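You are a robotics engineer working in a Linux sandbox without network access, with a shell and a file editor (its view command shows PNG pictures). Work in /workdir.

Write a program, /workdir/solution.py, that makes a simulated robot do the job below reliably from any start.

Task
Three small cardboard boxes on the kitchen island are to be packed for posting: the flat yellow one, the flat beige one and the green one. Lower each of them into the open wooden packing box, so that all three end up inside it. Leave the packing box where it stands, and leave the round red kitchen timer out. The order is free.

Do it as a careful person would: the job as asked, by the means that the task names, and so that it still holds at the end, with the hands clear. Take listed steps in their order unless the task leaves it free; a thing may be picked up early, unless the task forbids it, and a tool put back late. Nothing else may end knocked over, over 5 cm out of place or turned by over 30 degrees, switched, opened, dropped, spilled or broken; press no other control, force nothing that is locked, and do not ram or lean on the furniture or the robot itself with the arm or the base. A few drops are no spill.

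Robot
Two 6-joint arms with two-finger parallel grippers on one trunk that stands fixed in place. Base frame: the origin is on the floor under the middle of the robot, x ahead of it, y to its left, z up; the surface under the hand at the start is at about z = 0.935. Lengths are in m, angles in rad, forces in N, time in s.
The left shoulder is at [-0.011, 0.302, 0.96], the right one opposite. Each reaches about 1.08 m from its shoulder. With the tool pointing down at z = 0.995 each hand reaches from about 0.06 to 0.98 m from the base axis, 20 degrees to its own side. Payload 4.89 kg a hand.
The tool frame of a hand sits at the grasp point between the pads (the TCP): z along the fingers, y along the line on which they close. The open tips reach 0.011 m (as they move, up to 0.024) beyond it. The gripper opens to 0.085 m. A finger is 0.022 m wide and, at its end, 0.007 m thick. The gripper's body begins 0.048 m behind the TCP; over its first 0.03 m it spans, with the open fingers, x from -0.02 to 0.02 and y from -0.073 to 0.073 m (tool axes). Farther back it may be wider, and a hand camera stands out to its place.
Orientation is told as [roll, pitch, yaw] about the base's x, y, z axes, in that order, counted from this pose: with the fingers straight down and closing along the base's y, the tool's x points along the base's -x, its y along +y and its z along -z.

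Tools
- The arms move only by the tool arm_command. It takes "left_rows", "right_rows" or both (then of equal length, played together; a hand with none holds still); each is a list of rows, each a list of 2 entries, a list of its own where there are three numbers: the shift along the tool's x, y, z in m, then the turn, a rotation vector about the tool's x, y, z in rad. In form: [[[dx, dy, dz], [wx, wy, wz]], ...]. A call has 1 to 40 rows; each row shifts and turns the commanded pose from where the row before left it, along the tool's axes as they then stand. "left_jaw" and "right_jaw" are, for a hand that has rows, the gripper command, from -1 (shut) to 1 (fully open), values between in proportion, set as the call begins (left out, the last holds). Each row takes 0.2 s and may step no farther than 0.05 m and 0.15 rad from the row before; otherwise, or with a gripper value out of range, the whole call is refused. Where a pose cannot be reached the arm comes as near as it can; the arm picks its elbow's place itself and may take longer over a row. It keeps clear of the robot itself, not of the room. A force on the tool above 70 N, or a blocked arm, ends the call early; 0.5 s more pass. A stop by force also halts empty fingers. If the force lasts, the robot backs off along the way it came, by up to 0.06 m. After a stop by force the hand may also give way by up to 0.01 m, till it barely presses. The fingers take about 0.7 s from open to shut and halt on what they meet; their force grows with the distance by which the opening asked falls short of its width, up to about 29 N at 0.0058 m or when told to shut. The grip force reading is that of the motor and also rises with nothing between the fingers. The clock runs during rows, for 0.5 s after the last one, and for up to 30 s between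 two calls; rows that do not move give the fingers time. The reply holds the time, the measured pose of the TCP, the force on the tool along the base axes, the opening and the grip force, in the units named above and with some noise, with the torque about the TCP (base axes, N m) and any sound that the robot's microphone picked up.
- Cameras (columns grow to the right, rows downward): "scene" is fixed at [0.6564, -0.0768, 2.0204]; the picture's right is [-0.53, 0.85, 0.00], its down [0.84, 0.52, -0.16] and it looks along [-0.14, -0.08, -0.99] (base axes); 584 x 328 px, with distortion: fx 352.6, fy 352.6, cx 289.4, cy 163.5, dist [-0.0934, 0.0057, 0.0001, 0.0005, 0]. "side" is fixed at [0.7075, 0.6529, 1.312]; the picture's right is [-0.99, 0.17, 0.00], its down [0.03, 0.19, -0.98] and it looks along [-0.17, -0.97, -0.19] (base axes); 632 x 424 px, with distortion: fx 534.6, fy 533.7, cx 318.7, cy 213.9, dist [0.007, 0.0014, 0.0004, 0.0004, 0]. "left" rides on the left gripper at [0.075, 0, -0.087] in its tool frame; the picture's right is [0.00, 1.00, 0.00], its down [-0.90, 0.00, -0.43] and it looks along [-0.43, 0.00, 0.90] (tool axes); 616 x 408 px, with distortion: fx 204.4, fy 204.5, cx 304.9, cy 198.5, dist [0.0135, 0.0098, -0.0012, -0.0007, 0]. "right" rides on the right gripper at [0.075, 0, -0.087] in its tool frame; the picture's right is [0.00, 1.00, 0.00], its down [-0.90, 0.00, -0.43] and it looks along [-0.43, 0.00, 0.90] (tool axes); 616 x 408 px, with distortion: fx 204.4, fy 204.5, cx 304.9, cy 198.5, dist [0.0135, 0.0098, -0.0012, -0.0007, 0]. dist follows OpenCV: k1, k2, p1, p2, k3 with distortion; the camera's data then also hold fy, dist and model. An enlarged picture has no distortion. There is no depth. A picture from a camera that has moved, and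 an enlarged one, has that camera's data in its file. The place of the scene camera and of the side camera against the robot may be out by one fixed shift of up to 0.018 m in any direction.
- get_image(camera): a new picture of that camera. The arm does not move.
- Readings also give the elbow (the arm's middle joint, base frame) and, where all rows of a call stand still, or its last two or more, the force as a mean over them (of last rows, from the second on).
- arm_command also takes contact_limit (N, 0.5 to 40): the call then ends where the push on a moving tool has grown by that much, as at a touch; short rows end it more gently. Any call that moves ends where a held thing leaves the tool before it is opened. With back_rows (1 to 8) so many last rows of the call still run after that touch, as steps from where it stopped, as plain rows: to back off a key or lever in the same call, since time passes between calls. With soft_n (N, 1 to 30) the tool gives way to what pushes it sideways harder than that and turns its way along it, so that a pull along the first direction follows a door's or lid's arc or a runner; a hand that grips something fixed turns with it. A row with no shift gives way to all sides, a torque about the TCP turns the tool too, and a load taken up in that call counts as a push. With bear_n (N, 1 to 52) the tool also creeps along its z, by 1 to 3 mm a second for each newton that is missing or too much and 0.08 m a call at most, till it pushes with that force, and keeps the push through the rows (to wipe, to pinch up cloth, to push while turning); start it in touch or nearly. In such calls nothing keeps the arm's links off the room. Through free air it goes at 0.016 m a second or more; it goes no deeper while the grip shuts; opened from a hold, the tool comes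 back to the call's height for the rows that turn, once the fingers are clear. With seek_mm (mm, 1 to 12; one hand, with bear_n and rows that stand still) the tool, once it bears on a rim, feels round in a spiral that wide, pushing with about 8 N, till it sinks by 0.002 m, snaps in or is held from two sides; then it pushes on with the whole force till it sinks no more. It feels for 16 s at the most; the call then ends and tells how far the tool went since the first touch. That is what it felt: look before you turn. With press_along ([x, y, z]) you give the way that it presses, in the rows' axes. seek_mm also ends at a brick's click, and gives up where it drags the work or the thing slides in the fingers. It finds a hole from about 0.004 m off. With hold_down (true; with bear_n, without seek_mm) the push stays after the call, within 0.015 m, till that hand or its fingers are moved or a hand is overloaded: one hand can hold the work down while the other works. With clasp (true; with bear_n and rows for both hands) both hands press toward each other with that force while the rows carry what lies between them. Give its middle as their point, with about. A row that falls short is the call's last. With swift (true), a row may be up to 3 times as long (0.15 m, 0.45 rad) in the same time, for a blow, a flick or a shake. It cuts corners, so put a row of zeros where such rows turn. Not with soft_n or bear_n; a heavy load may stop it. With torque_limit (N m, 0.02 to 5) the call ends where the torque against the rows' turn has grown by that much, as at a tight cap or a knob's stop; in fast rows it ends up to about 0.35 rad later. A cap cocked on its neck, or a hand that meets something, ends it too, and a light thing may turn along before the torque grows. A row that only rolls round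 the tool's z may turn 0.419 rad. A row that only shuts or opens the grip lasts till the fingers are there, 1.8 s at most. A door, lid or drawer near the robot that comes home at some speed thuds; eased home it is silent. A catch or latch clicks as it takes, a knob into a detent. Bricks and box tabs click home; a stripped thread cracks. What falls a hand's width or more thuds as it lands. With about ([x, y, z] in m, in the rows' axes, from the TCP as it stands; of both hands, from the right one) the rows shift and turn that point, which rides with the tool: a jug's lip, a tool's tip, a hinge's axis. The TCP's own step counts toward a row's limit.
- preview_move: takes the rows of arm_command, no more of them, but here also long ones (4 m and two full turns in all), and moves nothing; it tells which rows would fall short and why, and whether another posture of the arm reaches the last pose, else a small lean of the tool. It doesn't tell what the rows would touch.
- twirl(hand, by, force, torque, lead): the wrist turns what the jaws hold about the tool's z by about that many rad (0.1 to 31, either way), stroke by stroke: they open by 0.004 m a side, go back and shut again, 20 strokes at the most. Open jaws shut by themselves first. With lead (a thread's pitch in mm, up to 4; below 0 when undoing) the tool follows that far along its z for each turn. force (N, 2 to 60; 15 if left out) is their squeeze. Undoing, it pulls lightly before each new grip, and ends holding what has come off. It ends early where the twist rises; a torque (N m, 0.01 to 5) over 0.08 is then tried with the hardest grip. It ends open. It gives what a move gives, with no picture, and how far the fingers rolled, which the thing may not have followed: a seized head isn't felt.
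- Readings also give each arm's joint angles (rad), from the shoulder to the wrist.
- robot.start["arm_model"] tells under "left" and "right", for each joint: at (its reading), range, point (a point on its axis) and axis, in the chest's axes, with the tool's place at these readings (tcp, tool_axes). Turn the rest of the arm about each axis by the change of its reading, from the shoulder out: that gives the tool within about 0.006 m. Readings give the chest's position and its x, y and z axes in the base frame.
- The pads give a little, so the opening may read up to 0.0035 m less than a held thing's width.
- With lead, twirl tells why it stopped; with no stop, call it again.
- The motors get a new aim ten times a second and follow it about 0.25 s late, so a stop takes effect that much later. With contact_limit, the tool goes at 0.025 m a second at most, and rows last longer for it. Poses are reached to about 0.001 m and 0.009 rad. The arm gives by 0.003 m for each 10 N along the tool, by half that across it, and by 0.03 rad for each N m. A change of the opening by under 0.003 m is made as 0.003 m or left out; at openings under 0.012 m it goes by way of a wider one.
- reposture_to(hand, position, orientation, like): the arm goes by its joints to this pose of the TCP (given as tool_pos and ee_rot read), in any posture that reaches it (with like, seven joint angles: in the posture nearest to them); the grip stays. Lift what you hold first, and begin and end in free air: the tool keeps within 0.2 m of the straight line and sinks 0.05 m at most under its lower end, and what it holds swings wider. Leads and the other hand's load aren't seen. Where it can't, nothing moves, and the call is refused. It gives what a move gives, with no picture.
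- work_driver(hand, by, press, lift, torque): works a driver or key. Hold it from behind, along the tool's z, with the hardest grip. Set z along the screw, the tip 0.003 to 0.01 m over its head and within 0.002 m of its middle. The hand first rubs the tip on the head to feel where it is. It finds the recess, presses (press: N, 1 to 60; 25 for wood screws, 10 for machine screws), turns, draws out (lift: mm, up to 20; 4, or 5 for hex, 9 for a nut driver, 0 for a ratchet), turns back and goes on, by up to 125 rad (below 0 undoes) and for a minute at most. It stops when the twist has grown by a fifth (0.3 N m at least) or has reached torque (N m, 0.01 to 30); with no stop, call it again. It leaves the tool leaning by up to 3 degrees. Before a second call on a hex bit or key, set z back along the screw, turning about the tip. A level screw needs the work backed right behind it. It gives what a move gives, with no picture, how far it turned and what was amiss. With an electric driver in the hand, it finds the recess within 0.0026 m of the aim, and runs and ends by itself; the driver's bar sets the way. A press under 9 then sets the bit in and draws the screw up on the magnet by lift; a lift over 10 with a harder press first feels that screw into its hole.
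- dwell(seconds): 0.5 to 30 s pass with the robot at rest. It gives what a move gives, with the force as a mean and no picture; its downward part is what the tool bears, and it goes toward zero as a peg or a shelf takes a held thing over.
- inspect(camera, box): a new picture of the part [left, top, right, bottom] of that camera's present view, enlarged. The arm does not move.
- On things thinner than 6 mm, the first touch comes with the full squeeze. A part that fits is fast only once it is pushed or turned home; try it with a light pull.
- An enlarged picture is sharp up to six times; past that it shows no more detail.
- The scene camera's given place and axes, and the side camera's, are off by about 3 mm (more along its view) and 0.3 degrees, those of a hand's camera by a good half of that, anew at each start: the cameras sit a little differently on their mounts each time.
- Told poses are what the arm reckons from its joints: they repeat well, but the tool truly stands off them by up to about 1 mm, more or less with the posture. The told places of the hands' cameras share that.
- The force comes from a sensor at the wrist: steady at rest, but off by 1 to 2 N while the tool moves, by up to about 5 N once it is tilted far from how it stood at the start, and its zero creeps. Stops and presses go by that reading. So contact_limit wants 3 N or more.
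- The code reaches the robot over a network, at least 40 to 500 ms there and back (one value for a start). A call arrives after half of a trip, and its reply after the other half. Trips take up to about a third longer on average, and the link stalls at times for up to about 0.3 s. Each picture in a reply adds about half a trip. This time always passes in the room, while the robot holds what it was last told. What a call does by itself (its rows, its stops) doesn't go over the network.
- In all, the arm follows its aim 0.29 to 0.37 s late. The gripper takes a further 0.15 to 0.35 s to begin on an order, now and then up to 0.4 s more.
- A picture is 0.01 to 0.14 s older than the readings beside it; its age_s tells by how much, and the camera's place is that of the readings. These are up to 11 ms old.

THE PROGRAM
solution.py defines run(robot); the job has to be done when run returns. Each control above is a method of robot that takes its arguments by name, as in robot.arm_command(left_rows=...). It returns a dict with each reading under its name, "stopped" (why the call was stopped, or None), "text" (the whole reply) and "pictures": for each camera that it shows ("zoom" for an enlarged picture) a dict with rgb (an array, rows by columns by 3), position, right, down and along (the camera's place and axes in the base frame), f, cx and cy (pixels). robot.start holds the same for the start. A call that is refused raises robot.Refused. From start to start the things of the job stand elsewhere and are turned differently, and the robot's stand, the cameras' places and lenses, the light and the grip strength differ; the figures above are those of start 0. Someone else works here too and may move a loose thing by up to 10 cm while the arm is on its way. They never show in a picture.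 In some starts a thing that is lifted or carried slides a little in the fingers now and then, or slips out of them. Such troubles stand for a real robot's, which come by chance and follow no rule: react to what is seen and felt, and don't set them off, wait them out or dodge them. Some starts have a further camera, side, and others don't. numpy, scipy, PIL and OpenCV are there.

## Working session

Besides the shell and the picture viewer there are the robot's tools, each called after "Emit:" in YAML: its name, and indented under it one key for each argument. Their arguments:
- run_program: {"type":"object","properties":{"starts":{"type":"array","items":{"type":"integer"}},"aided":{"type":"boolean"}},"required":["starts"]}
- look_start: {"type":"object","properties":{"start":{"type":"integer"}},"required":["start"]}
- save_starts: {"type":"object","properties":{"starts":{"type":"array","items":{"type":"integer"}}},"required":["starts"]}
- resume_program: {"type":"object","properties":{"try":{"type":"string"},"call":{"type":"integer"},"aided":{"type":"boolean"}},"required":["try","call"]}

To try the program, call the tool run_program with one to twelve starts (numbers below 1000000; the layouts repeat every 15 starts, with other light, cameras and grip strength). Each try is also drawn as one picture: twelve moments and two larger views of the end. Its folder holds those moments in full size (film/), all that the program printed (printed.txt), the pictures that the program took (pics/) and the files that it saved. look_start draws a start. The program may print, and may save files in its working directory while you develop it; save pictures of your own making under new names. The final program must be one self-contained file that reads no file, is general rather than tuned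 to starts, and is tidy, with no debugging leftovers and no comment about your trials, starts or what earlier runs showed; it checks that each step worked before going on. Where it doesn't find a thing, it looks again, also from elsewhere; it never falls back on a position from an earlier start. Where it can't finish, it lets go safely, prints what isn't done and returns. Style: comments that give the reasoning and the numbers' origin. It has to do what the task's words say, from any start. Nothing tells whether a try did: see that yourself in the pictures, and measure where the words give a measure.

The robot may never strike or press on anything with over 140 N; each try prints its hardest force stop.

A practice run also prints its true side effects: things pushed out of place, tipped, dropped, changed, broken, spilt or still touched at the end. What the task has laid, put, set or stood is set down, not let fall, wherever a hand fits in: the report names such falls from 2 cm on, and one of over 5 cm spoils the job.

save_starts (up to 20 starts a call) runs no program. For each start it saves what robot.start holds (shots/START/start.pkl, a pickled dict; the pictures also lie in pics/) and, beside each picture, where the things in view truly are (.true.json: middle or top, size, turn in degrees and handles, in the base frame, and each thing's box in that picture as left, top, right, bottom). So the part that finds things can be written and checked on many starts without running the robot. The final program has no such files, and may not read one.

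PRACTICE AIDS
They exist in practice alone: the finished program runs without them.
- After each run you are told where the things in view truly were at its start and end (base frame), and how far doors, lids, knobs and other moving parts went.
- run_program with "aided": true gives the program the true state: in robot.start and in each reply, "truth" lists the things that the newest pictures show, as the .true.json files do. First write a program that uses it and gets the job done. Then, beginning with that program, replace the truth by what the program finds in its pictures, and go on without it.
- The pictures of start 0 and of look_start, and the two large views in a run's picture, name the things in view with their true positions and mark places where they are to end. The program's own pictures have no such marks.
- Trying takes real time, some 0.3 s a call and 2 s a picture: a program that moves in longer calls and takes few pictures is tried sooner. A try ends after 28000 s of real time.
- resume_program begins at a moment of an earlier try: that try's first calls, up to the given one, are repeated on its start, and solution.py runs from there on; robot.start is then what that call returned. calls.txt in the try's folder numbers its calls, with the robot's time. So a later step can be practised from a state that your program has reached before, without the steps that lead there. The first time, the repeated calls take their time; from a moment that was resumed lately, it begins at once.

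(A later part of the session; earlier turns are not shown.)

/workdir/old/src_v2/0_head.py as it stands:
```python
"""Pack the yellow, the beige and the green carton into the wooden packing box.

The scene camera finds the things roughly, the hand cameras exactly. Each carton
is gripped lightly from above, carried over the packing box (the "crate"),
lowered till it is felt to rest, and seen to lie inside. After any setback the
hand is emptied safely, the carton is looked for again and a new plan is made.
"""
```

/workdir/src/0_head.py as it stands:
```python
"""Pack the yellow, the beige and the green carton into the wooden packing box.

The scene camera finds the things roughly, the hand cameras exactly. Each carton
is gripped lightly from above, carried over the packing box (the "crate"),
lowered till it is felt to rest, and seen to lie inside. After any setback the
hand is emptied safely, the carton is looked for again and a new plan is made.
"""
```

```bash
cd /workdir && ls && ls src dev old runs | head -150 && cat build.sh && wc -l src/*
```

```text
build.sh
dev
old
pics
runs
shots
solution.py
src
start0
dev:
_cat.py
aided_eyes.py
base.py
collect.py
colours.py
data.py
draw.py
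faults.py
few.py
grip.py
logger.py
m.png
m2.png
scenes0.png
scenes1.png
sheet.py
show.py
summ.py
t1.py
t2.py
tcrate.py
tdrag.py
teyes.py
tfall.py
tfall2.py
tfalse.py
tglobal.py
theld.py
tplan.py
truthw.py
tscene.py
tsize.py
tstage.py
verbose.py

old:
d_job_proto.py
src_v2

runs:
002_start0
003_start0
004_start0
004_start11
004_start2
004_start7
005_start1
005_start11
005_start5
005_start7
006_start11
006_start7
007_start11
007_start22
007_start7
008_start1
008_start2
008_start3
008_start4
008_start5
008_start6
008_start7
008_start8
009_start10
009_start11
009_start12
009_start13
009_start14
009_start9
010_start100
010_start101
011_start102
011_start103
011_start104
011_start105
011_start106
011_start107
011_start108
011_start109
012_start102
012_start104
012_start107
012_start200
012_start201
012_start202
012_start203
012_start204
012_start205
012_start206
012_start207
012_start208
013_start210
013_start211
013_start212
013_start213
013_start214
013_start215
013_start216
013_start218
013_start219
013_start220
014_start225
014_start226
014_start227
014_start228
014_start229
014_start230
014_start231
014_start232
014_start233
014_start234
014_start235
014_start236

src:
0_head.py
a_geom.py
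b_see.py
c_plan.py
d_hands.py
e_eyes.py
f_job.py
#!/bin/bash
# build.sh [extra dev files]: assembles solution.py
cd /workdir; cat src/0_head.py src/[a-f]_*.py "$@" > solution.py; python3 -c "import ast;ast.parse(open('/workdir/solution.py').read())"; wc -l solution.py
    7 src/0_head.py
  274 src/a_geom.py
  352 src/b_see.py
  348 src/c_plan.py
   98 src/d_hands.py
  148 src/e_eyes.py
  248 src/f_job.py
 1475 total
```

```bash
cd /workdir && cat src/0_head.py src/a_geom.py
```

```text
"""Pack the yellow, the beige and the green carton into the wooden packing box.

The scene camera finds the things roughly, the hand cameras exactly. Each carton
is gripped lightly from above, carried over the packing box (the "crate"),
lowered till it is felt to rest, and seen to lie inside. After any setback the
hand is emptied safely, the carton is looked for again and a new plan is made.
"""
import itertools
from dataclasses import dataclass, replace

import cv2
import numpy as np
from scipy import ndimage
from scipy.spatial.transform import Rotation

# ---------------------------------------------------------------------------
# The things (m). Sizes are the things' own; all places come from pictures.
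# ---------------------------------------------------------------------------
TABLE = 0.935                      # height of the island's top, from the task
SIZE = {
    "yellow": np.array([0.060, 0.084, 0.022]),
    "beige": np.array([0.060, 0.084, 0.022]),
    "green": np.array([0.088, 0.024, 0.072]),
    "crate": np.array([0.200, 0.120, 0.100]),    # the packing box, outside
    "timer": np.array([0.072, 0.072, 0.062]),    # round its 0.062 m body, with a margin
}
CARTONS = ("yellow", "beige", "green")
WALL = 0.010                       # thickness of the crate's walls and floor
RIM = TABLE + SIZE["crate"][2]
HANDS = ("left", "right")

EX, EY, EZ = np.eye(3)
DOWN = np.diag([-1.0, 1.0, -1.0])  # tool axes at roll = pitch = yaw = 0
CORNERS = np.array(list(itertools.product((-0.5, 0.5), repeat=3)))


class Setback(Exception):
    """A step did not come out as planned: let go safely, look again, replan."""


class Impasse(Setback):
    """A setback that another try is unlikely to mend."""


# ---------------------------------------------------------------------------
# Geometry. A pose is a 4 x 4 matrix; solids are (poses, half sizes) of boxes.
# ---------------------------------------------------------------------------
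def turn(rotvec):
    return Rotation.from_rotvec(rotvec).as_matrix()


def pose(axes=np.eye(3), place=(0.0, 0.0, 0.0)):
    axes, place = np.asarray(axes), np.asarray(place)
    out = np.zeros(np.broadcast_shapes(axes.shape[:-2], place.shape[:-1]) + (4, 4))
    out[..., :3, :3], out[..., :3, 3], out[..., 3, 3] = axes, place, 1.0
    return out


def shifted(T, by):
    return pose(place=by) @ T


def turned(T, rotvec, about):
    axes = turn(rotvec)
    return pose(axes, about - axes @ about) @ T


def apply(T, points):
    return points @ np.swapaxes(T[..., :3, :3], -1, -2) + T[..., None, :3, 3]


def unit(v):
    return v / np.maximum(np.linalg.norm(v, axis=-1, keepdims=True), 1e-9)


def grid(*values):
    """All combinations of the values, as one row for each argument."""
    return np.array(list(itertools.product(*values)), float).T


def wrap(angle):
    return (angle + np.pi) % (2 * np.pi) - np.pi


def corners(name, T):
    return apply(T, CORNERS * SIZE[name])


def top(name, T):
    return corners(name, T)[:, 2].max()


def foot(name, T):
    return corners(name, T)[:, 2].min()


def covers(name, T, point):
    """Whether a point lies straight over or under a thing's middle section."""
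    return (np.abs((np.r_[point[:2], T[2, 3]] - T[:3, 3]) @ T[:3, :3]) < SIZE[name] / 2).all()


def distance(name, a, b):
    """How far a thing's corners lie from their places in the other pose."""
    return np.linalg.norm(corners(name, a)[..., None, :] - corners(name, b), axis=-1).min(-1).max(-1)


def motion(old, new):
    """The least motion that lays a box in one pose onto a box in the other; a box
    is the same after a half turn about any of its axes."""
    twins = new @ pose(turn(np.pi * np.array([0 * EX, EX, EY, EZ])))
    return min(twins, key=lambda twin: np.abs(twin - old).sum()) @ np.linalg.inv(old)


def up_axis(T):
    """Index and upward direction of the thing's most nearly vertical axis."""
    k = int(np.argmax(np.abs(T[2, :3])))
    return k, T[:3, k] * np.sign(T[2, k])


def levelled(T):
    """The pose turned about its middle till its up axis is vertical."""
    up = up_axis(T)[1]
    return turned(T, unit(np.cross(up, EZ)) * np.arccos(min(up[2], 1.0)), T[:3, 3])


def spans(*boxes):
    """Solids from (x0, x1, y0, y1, z0, z1) extents."""
    b = np.array(boxes, float).reshape(-1, 3, 2)
    return pose(place=b.mean(2)), np.abs(b[..., 1] - b[..., 0]) / 2


def placed(T, solids):
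    """The solids as carried by one pose or by each of several poses."""
    T = np.reshape(T, (-1, 1, 4, 4))
    return (T @ solids[0]).reshape(-1, 4, 4), np.tile(solids[1], (len(T), 1))


def joined(*solids):
    return (np.concatenate([np.zeros((0, 4, 4))] + [s[0] for s in solids]),
            np.concatenate([np.zeros((0, 3))] + [s[1] for s in solids]))


def solids_of(name, T):
    if name != "crate":
        return placed(T, (pose()[None], SIZE[name][None] / 2))
    x, y, z = SIZE[name] / 2
    walls = [(s * x, s * (x - WALL), -y, y, -z, z) for s in (-1, 1)]
    walls += [(-x, x, s * y, s * (y - WALL), -z, z) for s in (-1, 1)]
    return placed(T, spans(*walls))


def gaps(a, b, enough=0.05):
    """For each solid of a, its least gap to those of b (by separating axes; a gap
    below zero is an overlap)."""
    (Ta, ha), (Tb, hb) = a, b
    apart = Ta[:, None, :3, 3] - Tb[None, :, :3, 3]
    reach = [(np.abs(T[:, :3, :3]) @ h[..., None])[..., 0] for T, h in (a, b)]
    i, j = np.nonzero((np.abs(apart) - reach[0][:, None] - reach[1]).max(-1) < enough)
    A, B = Ta[i, :3, :3], Tb[j, :3, :3]
    rows_a, rows_b = A.swapaxes(1, 2), B.swapaxes(1, 2)
    mixed = np.cross(rows_a[:, :, None], rows_b[:, None]).reshape(-1, 9, 3)
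    axes = unit(np.concatenate([rows_a, rows_b, mixed + 1e-6], 1))     # no axis may be zero
    gap = (np.abs(axes @ apart[i, j, :, None]) - np.abs(axes @ A) @ ha[i, :, None]
           - np.abs(axes @ B) @ hb[j, :, None])
    out = np.full(len(Ta), enough)
    np.minimum.at(out, i, gap.max((1, 2)))
    return out


def undersides(solids):
    T, half = solids
    return T[:, 2, 3] - (np.abs(T[:, 2, :3]) * half).sum(1)


# ---------------------------------------------------------------------------
# The robot's shape and reach.
# ---------------------------------------------------------------------------
FULL_OPEN = 0.085


def tip_reach(width):
    """How far the tips stand beyond the TCP. The fingers swing on 0.0575 m
    links, which gives the task's 0.011 m when open and 0.024 m near shut."""
    return np.sqrt(0.0575 ** 2 - (0.037 - (FULL_OPEN - width) / 2) ** 2) - 0.033


def gripper(width):
    """The hand in its tool frame: the task's figures, filled in with measures
    from side views of the gripper."""
    w, tip = width / 2, tip_reach(width)
    knuckle = max(w + 0.032, 0.069)
    return spans(
        *[(-0.011, 0.011, s * w, s * (w + 0.007), tip - 0.038, tip) for s in (-1, 1)],
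        *[(-0.009, 0.009, s * w, s * (w + 0.014), tip - 0.045, tip - 0.006) for s in (-1, 1)],
        (-0.015, 0.015, -knuckle, knuckle, -0.095, tip - 0.044),    # linkage
        (-0.020, 0.020, -0.043, 0.043, -0.104, -0.048),             # palm
        (-0.040, 0.040, -0.040, 0.040, -0.300, -0.103),             # body and wrist
        (-0.056, -0.030, -0.020, 0.020, -0.122, -0.084),            # block at its back
        (0.062, 0.101, -0.016, 0.016, -0.130, -0.084))              # camera


class Arm:
    """Closed-form kinematics of one arm, elbow up, from the robot's arm model."""
    MIN_BEND = 0.25     # rad; a straighter elbow gains only 6 mm and steers badly
    MAX_ROLL = 2.90     # rad; the wrist's range is 3.05

    def __init__(self, start, hand):
        model = start["arm_model"][hand]
        p = np.array(model["point"]) + start["chest position"]
        across = np.array(model["axis"][1])
        self.base = p[0]
        self.upper_offset, self.fore_offset, self.wrist_offset = (p[[1, 3, 5]] - p[0]) @ across
        self.upper = np.linalg.norm(np.cross(p[3] - p[1], across))
        self.fore = np.linalg.norm(p[4] - p[3])
        self.wrist = np.linalg.norm(np.cross(p[6] - p[5], model["axis"][6]))
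        self.tool = (np.array(model["tcp"]) - model["point"][5]) @ np.array(model["tool_axes"])[2]
        self.span = np.sqrt(self.upper ** 2 + self.fore ** 2
                            + 2 * self.upper * self.fore * np.cos(self.MIN_BEND))

    def _solve(self, T):
        x, z = T[..., :3, 0], T[..., :3, 2]
        centre = T[..., :3, 3] - self.tool * z - self.base
        radius = np.maximum(np.hypot(centre[..., 0], centre[..., 1]), 0.14)
        pan = np.arctan2(centre[..., 1], centre[..., 0]) - np.arcsin(self.wrist_offset / radius)
        across = np.stack([-np.sin(pan), np.cos(pan), 0 * pan], -1)
        link = unit(np.cross(z, across))
        wrist = centre - self.wrist_offset * across - self.wrist * link
        roll = np.arctan2((np.cross(x, link) * z).sum(-1), -(x * link).sum(-1))
        return pan, across, link, wrist, roll

    def pan(self, T):
        return self._solve(T)[0]

    def stretch(self, T):
        """Shoulder to wrist distance as a share of the longest allowed."""
        return np.linalg.norm(self._solve(T)[3], axis=-1) / self.span

    def reaches(self, T):
        return (self.stretch(T) <= 1) & (np.abs(self._solve(T)[4]) <= self.MAX_ROLL)

    def leaning(self, T, about, most=0.8):
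        """T, leaned outward about a point by as little as brings it in reach
        (the tool then adds its own length to the arm's), or None."""
        outward = unit((about - self.base) * (1, 1, 0))
        tries = turned(T, np.arange(0, most + 1e-6, 0.01)[:, None] * np.cross(outward, EZ), about)
        fit = np.nonzero(self.stretch(tries) <= 1)[0]
        return tries[fit[0]] if len(fit) and self.reaches(tries[fit[0]]) else None

    def links(self, T):
        """Boxes round upper arm, forearm and wrist for an array of tool poses."""
        _, across, link, wrist, _ = self._solve(T)
        d = np.linalg.norm(wrist, axis=-1, keepdims=True)
        along = (d ** 2 + self.upper ** 2 - self.fore ** 2) / (2 * d)
        elbow = (wrist * along + np.cross(wrist, across)
                 * np.sqrt(np.maximum(self.upper ** 2 - along ** 2, 0))) / d
        out = []
        for a, b, offset, radius, half_width in (
                (0 * elbow, elbow, self.upper_offset, 0.055, 0.06),
                (elbow, wrist, self.fore_offset, 0.045, 0.06),
                (wrist, wrist + self.wrist * link, self.wrist_offset / 2, 0.045, 0.115)):
            x = unit(b - a)
            middle = self.base + (a + b) / 2 + offset * across
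            half = [np.linalg.norm(b[0] - a[0]) / 2 + radius, half_width, radius]
            out.append((pose(np.stack([x, across, np.cross(x, across)], -1), middle),
                        np.tile(half, (len(T), 1))))
        return joined(*out)

    def between(self, a, b, step=0.02, swing=0.1):
        """Poses from a to b along the straight line. Yaw and lean change evenly,
        and yaw goes the way round that the wrist's range allows."""
        ends = []
        for T in (a, b):
            z = T[:3, 2]
            lean = unit(np.cross(-EZ, z)) * np.arccos(np.clip(-z[2], -1, 1))
            x = turn(-lean) @ T[:3, 0]
            pan = self.pan(T)
            ends.append(np.r_[T[:3, 3], lean, pan + wrap(np.arctan2(-x[1], -x[0]) - pan)])
        change = ends[1] - ends[0]
        n = int(max(np.linalg.norm(change[:3]) / step, np.linalg.norm(change[3:]) / swing)) + 1
        v = ends[0] + np.arange(1, n + 1)[:, None] / n * change
        return pose(turn(v[:, 3:6]) @ turn(v[:, 6:] * EZ) @ DOWN, v[:, :3])
```

```bash
cd /workdir && cat src/b_see.py
```

```text
# ---------------------------------------------------------------------------
# Seeing: a thing is found by laying its outline over a picture and shifting it
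# till its edges lie on contrast and its faces on the right colours.
# ---------------------------------------------------------------------------
LABEL = (0.053, 0.040)                  # the white label on a flat carton's front (+z)
ROUNDED = {"green": (0.005, 0.002, 0.002),      # rounded edges make these two
           "crate": (0.001, 0.001, 0.002)}      # look so much smaller than they are
PAINTS = {"yellow": ("yellow", "yellow label"), "beige": ("beige", "beige label"),
          "green": ("lid", "flank", "panel"), "crate": ("crate",)}
AREA = ((0.28, 1.20), (-0.72, 0.66))    # x and y range that is searched: all an arm can get to
CELL = 0.004                            # grid of the search maps, about a scene-camera pixel


def ramp(value, zero, one):
    return np.clip((value - zero) / (one - zero), 0, 1)


def closed(image, pixels):
    """The image with gaps narrower than this filled."""
    return cv2.morphologyEx(image, cv2.MORPH_CLOSE, np.ones((int(pixels) | 1,) * 2))


def paint(name, axis, point):
    """Index into PAINTS[name] of what a carton shows at a point of a face."""
    if name == "green":
        return 2 - axis
    return int(axis == 2 and point[2] > 0 and abs(point[1]) < LABEL[1] / 2)


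def outline(name):
    """Sample points on a thing's edges (with direction and the two faces that
    meet there) and on its faces (with the normal and the paint)."""
    half, edges, faces = (SIZE[name] - ROUNDED.get(name, 0)) / 2, [], []

    def edge(a, b, face_1, face_2):
        n = max(2, round(np.linalg.norm(b - a) / 0.010))
        edges.extend((a + (b - a) * (i + 0.5) / n, unit(b - a), face_1, face_2) for i in range(n))

    def frame(x, y):
        ring = np.array([(x, y, half[2]), (-x, y, half[2]), (-x, -y, half[2]), (x, -y, half[2])])
        for a, b in zip(ring, np.roll(ring, 1, 0)):
            edge(a, b, EZ, EZ)

    for k, s, t in itertools.product(range(3), (-1, 1), (-1, 1)):
        along, first, second = np.roll(np.eye(3), -k, 0)
        middle = (s * first + t * second) * half
        edge(middle - along * half, middle + along * half, s * first, t * second)
    if name == "crate":
        inner = len(edges)
        frame(*(half[:2] - WALL))
        faces = [(p + np.sign(p) * (1 - np.abs(d)) * (WALL / 2, WALL / 2, 0), EZ, 0)
                 for p, d, _, _ in edges[inner:]]
    else:
        if name != "green":
            frame(LABEL[0] / 2, LABEL[1] / 2)
        for k, s in itertools.product(range(3), (-1, 1)):
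            ticks = [np.linspace(-0.78, 0.78, 5) * h if h > 0.02 else [0.0] for h in half]
            ticks[k] = [s * half[k]]
            faces += [(p, s * np.eye(3)[k], paint(name, k, p)) for p in grid(*ticks).T]
    return [np.array(column) for column in (*zip(*edges), *zip(*faces))]


OUTLINE = {name: outline(name) for name in PAINTS}


def sample(image, uv):
    """The image at these places (column, row); zero outside it."""
    flat = uv.reshape(-1, uv.shape[-2], 2).astype(np.float32)
    return cv2.remap(image, flat, None, cv2.INTER_LINEAR).reshape(uv.shape[:-1] + image.shape[2:])


class View:
    """One picture, undistorted, with its colours taken relative to the island's
    wood, which cancels the camera's exposure and colour cast."""

    def __init__(self, picture, tool=None, width=None):
        self.place = np.array(picture["position"], float)
        self.axes = np.array([picture[k] for k in ("right", "down", "along")], float)
        self.f = np.array([picture["f"], picture.get("fy", picture["f"])])
        self.centre = np.array([picture["cx"], picture["cy"]])
        matrix = np.array([[self.f[0], 0, self.centre[0]], [0, self.f[1], self.centre[1]], [0, 0, 1]])
        rgba = np.dstack([picture["rgb"], np.ones(picture["rgb"].shape[:2])]).astype(np.float32)
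        rgba = cv2.undistort(rgba, matrix, np.asarray(picture.get("dist", np.zeros(5)), float))
        # Logarithms make shade a matter of the third channel alone; the added 8
        # keeps the grain of dark parts from turning into colour.
        red, green, blue = np.moveaxis(np.log(cv2.GaussianBlur(rgba[..., :3], (0, 0), 0.6) + 8), -1, 0)
        tint = np.dstack([red - green, green - blue, (red + green + blue) / 3])
        wood = (tint[..., 0] > 0.2) & (np.abs(tint[..., 1] - 0.6) < 0.35) & (tint[..., 2] > 3.8)
        self.tint = tint - (np.median(tint[wood], 0) if wood.any() else tint.mean((0, 1)))
        self.colour = self._colours(rgba[..., :2] > 249)
        self._blurred = {}
        v, u = np.mgrid[:len(red), :len(red[0])]
        self.rays = (np.dstack([(u - self.centre[0]) / self.f[0], (v - self.centre[1]) / self.f[1],
                                np.ones(u.shape)]) @ self.axes).astype(np.float32)
        self.screen = np.where(rgba[..., 3] > 0.99, 9, 0).astype(np.float32)
        if tool is not None:
            # The linkage's box is mostly air, so it hides only what looks dark.
            parts = placed(tool, gripper(width))
            dark = cv2.dilate((self.tint[..., 2] < -0.6).astype(np.uint8), np.ones((5, 5))) > 0
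            self.screen = np.where(dark, self.depth([p[:7] for p in parts]), self.depth([p[:4] for p in parts]))

    def _colours(self, clipped):
        """Per pixel, 0 to 1, how well it suits each colour. Against the wood, in
        (log R/G, log G/B, log brightness), the things typically read: yellow
        (-.22, .46, .2), green (-.74, .10, -.3), beige (-.24, -.19, .35), the
        crate's rim (-.20, -.10, .35), labels (-.31, -.40, .5), red above .6.
        The wood itself scatters by about 0.1."""
        r, g, light = np.moveaxis(self.tint, -1, 0)
        # Overexposure clips red first, then green, which turns yellow greenish
        # and pale; such pixels are moved back by the typical amount.
        r = np.where(clipped[..., 0], np.maximum(r, -0.3), r)
        g = np.where(clipped[..., 1], g + 0.15, g)
        lit = ramp(light, -1.6, -1.2)
        pale = ramp(r, -0.04, -0.16) * ramp(r, -0.50, -0.40) * ramp(g, 0.20, 0.08) * ramp(g, -0.48, -0.36)
        vivid = ramp(g - r, 0.22, 0.42) * lit
        label = ramp(r, -0.12, -0.22) * ramp(g, -0.18, -0.30) * ramp(light, -0.3, 0.1)
        # The green carton has lettering (closed over here) and glare on it, its
        # flanks turn olive in light off the wood, and its end panels are pale.
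        green = closed(vivid * ramp(r, -0.35, -0.50), 15)
        olive = closed(vivid * ramp(r + 0.3 * light, -0.25, -0.40), 15)
        lid = np.maximum(green, 0.6 * ramp(r, -0.20, -0.30) * ramp(light, 0.1, 0.3))
        # The flat cartons' labels look alike; one with yellow on both sides of it
        # (0.055 m spans a label, not a carton) is the yellow carton's.
        yellow = vivid * ramp(g, 0.10, 0.25) * ramp(r, -0.55, -0.40)
        amid_yellow = closed(yellow, 0.055 * self.f[0] / max(self.place[2] - TABLE - 0.025, 0.08))
        return {
            "yellow": yellow,
            "yellow label": label,
            "beige": pale * ramp(g, 0.02, -0.10) * ramp(light, -0.7, -0.2) * (1 - amid_yellow),
            "beige label": label * (1 - amid_yellow),
            "green": green,
            "lid": lid,
            "flank": np.maximum(lid, olive),
            "panel": np.maximum(label, 0.6) * (1 - green),
            "crate": pale * ramp(light, -0.15, 0.15),
            "timer": ramp(r, 0.40, 0.60) * lit,
            "wood": ramp(np.abs(r), 0.30, 0.22) * ramp(np.abs(g), 0.35, 0.25) * ramp(light, -1.0, -0.7)}

    def project(self, points):
        p = (points - self.place) @ self.axes.T
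        depth = np.maximum(p[..., 2], 1e-3)
        return p[..., :2] / depth[..., None] * self.f + self.centre, depth

    def slide(self, point, height):
        """The point moved along its line of sight to another height."""
        return self.place + (point - self.place) * (self.place[2] - height) / (self.place[2] - point[2])

    def depth(self, solids):
        """Per pixel, the depth at which the solids or the own hand block the view."""
        out = self.screen.copy()
        for T, half in zip(*solids):
            uv, depth = self.project(apply(T, CORNERS * 2 * half))
            if depth.max() < 0.01:
                continue
            (u0, v0), (u1, v1) = np.clip([uv.min(0), uv.max(0) + 2], 0, 9999).astype(int)
            rays = self.rays[v0:v1, u0:u1] @ T[:3, :3] + 1e-9
            eye = (self.place - T[:3, 3]) @ T[:3, :3]
            a, b = (-half - eye) / rays, (half - eye) / rays
            near, far = np.minimum(a, b).max(-1), np.maximum(a, b).min(-1)
            hit = (near < far) & (near > 0)
            out[v0:v1, u0:u1][hit] = np.minimum(out[v0:v1, u0:u1][hit], near[hit])
        return out

    def plan_view(self, image, height):
        """The image as a map of the level plane at this height (rows x, columns y)."""
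        x, y = np.mgrid[AREA[0][0]:AREA[0][1]:CELL, AREA[1][0]:AREA[1][1]:CELL]
        uv, depth = self.project(np.dstack([x, y, np.full(x.shape, height)]))
        return sample(image.astype(np.float32), uv) * (sample(self.screen, uv) > depth)

    def rate(self, name, poses, screen, slack):
        """For each pose: how well its edges and its colours fit (1 at best) and the
        share of its near side that is in sight. Edges count within the slack (m)."""
        points, along, face_1, face_2, spots, normals, paints = OUTLINE[name]
        eye = (self.place - poses[:, :3, 3])[:, None] @ poses[:, :3, :3]
        front_1, front_2 = (((eye - points) * face).sum(-1) > 0 for face in (face_1, face_2))
        near = front_1 | front_2
        uv, depth = self.project(apply(poses, points))
        outward = unit(self.project(apply(poses, points + 0.001 * along))[0] - uv)[..., ::-1] * (1, -1)
        outward *= np.sign((outward * (uv - self.project(poses[:, None, :3, 3])[0])).sum(-1, keepdims=True))
        reach = float(np.clip(round(slack * self.f[0] / np.median(depth)), 1, 6))
        if reach not in self._blurred:
            # Colour counts more than brightness: shadows have edges too.
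            self._blurred[reach] = cv2.GaussianBlur(self.tint * np.float32((3, 2, 1)), (0, 0), 0.5 * reach)
        sides = [uv + s * reach * outward for s in (-1, 1)]
        contrast = np.linalg.norm(np.subtract(*[sample(self._blurred[reach], s) for s in sides]), axis=-1)
        seen = near & (np.minimum(*[sample(screen, s) for s in sides]) > depth - 0.006)
        edges = (seen * contrast / (contrast + 0.3)).sum(1) / (seen.sum(1) + 3)

        # A carton's colour has to fill its outline, and to end there.
        contour = seen & (front_1 != front_2) & (name != "crate")
        spill = (contour * sample(self.colour[name], uv + (reach + 2) * outward)).sum(1) / (contour.sum(1) + 1)
        facing = np.maximum((unit(eye - spots) * normals).sum(-1), 0)
        uv, depth = self.project(apply(poses, spots))
        facing *= sample(screen, uv) > depth - 0.006
        match = np.choose(paints, [sample(self.colour[key], uv) for key in PAINTS[name]])
        colours = (facing * match).sum(1) / (facing.sum(1) + 1) - spill
        return edges, colours, seen.sum(1) / np.maximum(near.sum(1), 1)


@dataclass
class Fit:
    pose: np.ndarray
    score: float
    edges: float
    colours: float
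    in_sight: float


ON_A_LEVEL = np.eye(6)[[0, 1, 5]]       # freedoms (shift, turn) of a thing that rests on a level


def moved(name, poses, steps):
    """Each pose moved by each step: a shift, and a turn that is given as about
    the distance by which it moves the thing's corners."""
    poses = np.reshape(poses, (-1, 1, 4, 4))
    spins = turn(steps[:, 3:] / np.linalg.norm(SIZE[name]) * 2)
    return pose(spins @ poses[..., :3, :3], poses[..., :3, 3] + steps[:, :3]).reshape(-1, 4, 4)


def nudged(name, poses, freedoms, offsets):
    """Each pose moved by each combination of the offsets (m) along the freedoms."""
    return moved(name, poses, grid(*[offsets] * len(freedoms)).T @ freedoms)


def rating(views, screens, name, poses, slack):
    """Score, edges, colours and share in sight of each pose. Each view counts
    by how much of the thing it shows."""
    parts = np.concatenate([[view.rate(name, chunk, screen, slack) for view, screen in zip(views, screens)]
                            for chunk in np.array_split(poses, len(poses) // 1000 + 1)], -1)
    edges, colours = np.average(parts[:, :2], 0, np.repeat(parts[:, 2:] + 1e-6, 2, 1))
    in_sight = parts[:, 2].mean(0)
    # What is mostly hidden must not win by having little to disagree with.
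    return np.array([(edges + 0.5 * colours) * ramp(in_sight, -0.6, 0.6), edges, colours, in_sight])


def distinct(name, poses, scores, count, apart):
    """The best scoring poses that differ from each other by this distance."""
    poses, best = poses[np.argsort(-scores)[:40 * count]], []
    while len(poses) and len(best) < count:
        best.append(poses[0])
        poses = poses[distance(name, poses, poses[0]) > apart]
    return np.array(best)


def fit(views, name, guesses, freedoms, hiding, anchor=None):
    """The best pose near any of the guesses: a coarse to fine pattern search that
    carries several candidates, since parallel edges make false peaks."""
    screens = [view.depth(hiding) for view in views]

    def rate(poses, slack):
        rated = rating(views, screens, name, poses, slack)
        if anchor is not None:
            # A true shift of 0.01 m gains some 0.25; a look-alike pose gains 0.05.
            rated[0] -= 8 * np.linalg.norm(corners(name, poses) - corners(name, anchor), axis=-1).max(-1)
        return rated

    poses = guesses
    for slack, keep in ((0.004, 12), (0.004, 6), (0.002, 4), (0.002, 3), (0.001, 2), (0.001, 1), (0.0005, 1)):
        best = distinct(name, poses, rate(poses, slack)[0], keep, 1.5 * slack)
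        poses = nudged(name, best, freedoms, (0, -slack, slack))
    rated = rate(poses, 0.001)
    k = int(np.argmax(rated[0]))
    return Fit(poses[k], *rated[:, k])


def fit_tumbled(views, name, point, others):
    """The pose of a carton that has fallen within 0.2 m of a point, and may lie,
    stand or lean any way. It takes views from several sides.

    Random poses are drawn where all views show the carton's colour, and the best
    of them are varied by less and less. A pose must touch something, and sink
    into nothing."""
    rng, screens = np.random.default_rng(0), [view.depth(others) for view in views]

    def misfit(poses):
        solid = solids_of(name, poses)
        return np.abs(np.minimum(gaps(solid, others), undersides(solid) - TABLE))

    def rate(poses, slack):
        poses = poses[misfit(poses) < 0.002 + slack]
        return poses, rating(views, screens, name, poses, slack)

    points = rng.uniform((*point[:2] - 0.2, TABLE + 0.01), (*point[:2] + 0.2, RIM + 0.05), (300, 300, 3))
    votes = []
    for view, screen in zip(views, screens):
        uv, depth = view.project(points)
        colour = np.max([sample(view.colour[key], uv) for key in PAINTS[name] if key != "panel"], 0)
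        votes.append(np.where(sample(screen, uv) > depth, colour, 0.3).ravel())
    chance = np.prod(np.add(votes, 0.05), 0) ** 2
    count = 40000
    places = rng.choice(points.reshape(-1, 3), count, p=chance / chance.sum()) + rng.normal(0, 0.008, (count, 3))
    # Half of them rest on a face and half on an edge, at any yaw.
    faces = Rotation.create_group("O").as_matrix()[rng.integers(24, size=count)]
    tilts = rng.uniform(0, np.pi / 2, count) * (rng.random(count) < 0.5)
    poses = pose(turn(np.outer(rng.uniform(-np.pi, np.pi, count), EZ)) @ turn(np.outer(tilts, EX)) @ faces, places)
    for slack, keep, brood in ((0.008, 60, 50), (0.006, 50, 60), (0.004, 40, 70), (0.004, 30, 80), (0.003, 20, 100),
                               (0.002, 12, 150), (0.002, 6, 200), (0.001, 3, 300), (0.001, 1, 600)):
        poses, rated = rate(poses, slack)
        best = distinct(name, poses, rated[0], keep, 3 * slack)
        steps = rng.normal(0, 0.6 * slack, (brood, 6)) * (rng.random((brood, 6)) < 0.6)
        poses = np.concatenate([best, moved(name, best, steps)])
    poses, rated = rate(poses, 0.001)
    k = int(np.argmax(rated[0]))
    return Fit(poses[k], *rated[:, k])


def peaks(image, count, floor):
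    """Places (x, y) and grid cells of a plan view's highest local maxima."""
    cells = np.argwhere((image == ndimage.maximum_filter(image, 11)) & (image > floor))
    cells = cells[np.argsort(-image[tuple(cells.T)])[:count]]
    return [(np.array([AREA[0][0], AREA[1][0]]) + CELL * cell, tuple(cell)) for cell in cells]


def crate_guesses(view):
    """Poses at which a pale frame of the rim's size stands out of its surroundings."""
    r, _, light = np.moveaxis(view.tint, -1, 0)
    pale = view.plan_view(view.colour["crate"] + np.clip(light - 2 * r, -0.5, 0.8), RIM)
    x, y = np.mgrid[-34:35, -34:35] * CELL
    yaws, replies = np.radians(np.arange(0, 180, 5)), []
    for yaw in yaws:
        out = np.maximum(np.abs(x * np.cos(yaw) + y * np.sin(yaw)) - SIZE["crate"][0] / 2,
                         np.abs(y * np.cos(yaw) - x * np.sin(yaw)) - SIZE["crate"][1] / 2) + WALL / 2
        rim, beside = np.abs(out) < WALL / 2, np.abs(np.abs(out) - 1.3 * WALL) < WALL / 2
        replies.append(cv2.filter2D(pale, -1, rim / rim.sum() - beside / beside.sum()))
    found = [pose(turn(EZ * yaws[np.argmax(np.array(replies)[:, cell[0], cell[1]])]), (*xy, (TABLE + RIM) / 2))
             for xy, cell in peaks(np.max(replies, 0), 3, 0.05)]
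    return [nudged("crate", T, ON_A_LEVEL, (-0.004, 0, 0.004)) for T in found]


def patches(view, name, height, count=3, floor=0.08):
    """Points, on the plane at this height, of carton-sized patches of a thing's colour."""
    patch = view.plan_view(view.colour[name], height)
    if name == "beige":
        patch += 1.5 * view.plan_view(view.colour["beige label"], height)
    elif name == "yellow":
        patch = closed(patch, 0.055 / CELL)
    patch = cv2.GaussianBlur(patch, (0, 0), 0.018 / CELL) - cv2.GaussianBlur(patch, (0, 0), 0.045 / CELL)
    if name == "beige":
        # Pale things abound off the island; this one lies amid wood.
        patch *= ramp(cv2.GaussianBlur(view.plan_view(view.colour["wood"], height), (0, 0), 0.05 / CELL), 0.1, 0.4)
    return [np.r_[xy, height] for xy, _ in peaks(patch, count, floor)]


def resting_guesses(view, name, point, floor):
    """A carton on a floor, on each of its faces and at all yaws, round a line of sight."""
    faces = [np.roll(np.eye(3), k, 0) for k in range(3)] + [turn(np.pi * EX)] * (name != "green")
    return np.concatenate([
        nudged(name, pose(turn(np.radians(np.arange(0, 180, 10))[:, None] * EZ) @ axes,
                          view.slide(point, floor + np.abs(axes[2]) @ SIZE[name] / 2)),
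               ON_A_LEVEL[:2], np.arange(-0.015, 0.0151, 0.006)) for axes in faces])
```

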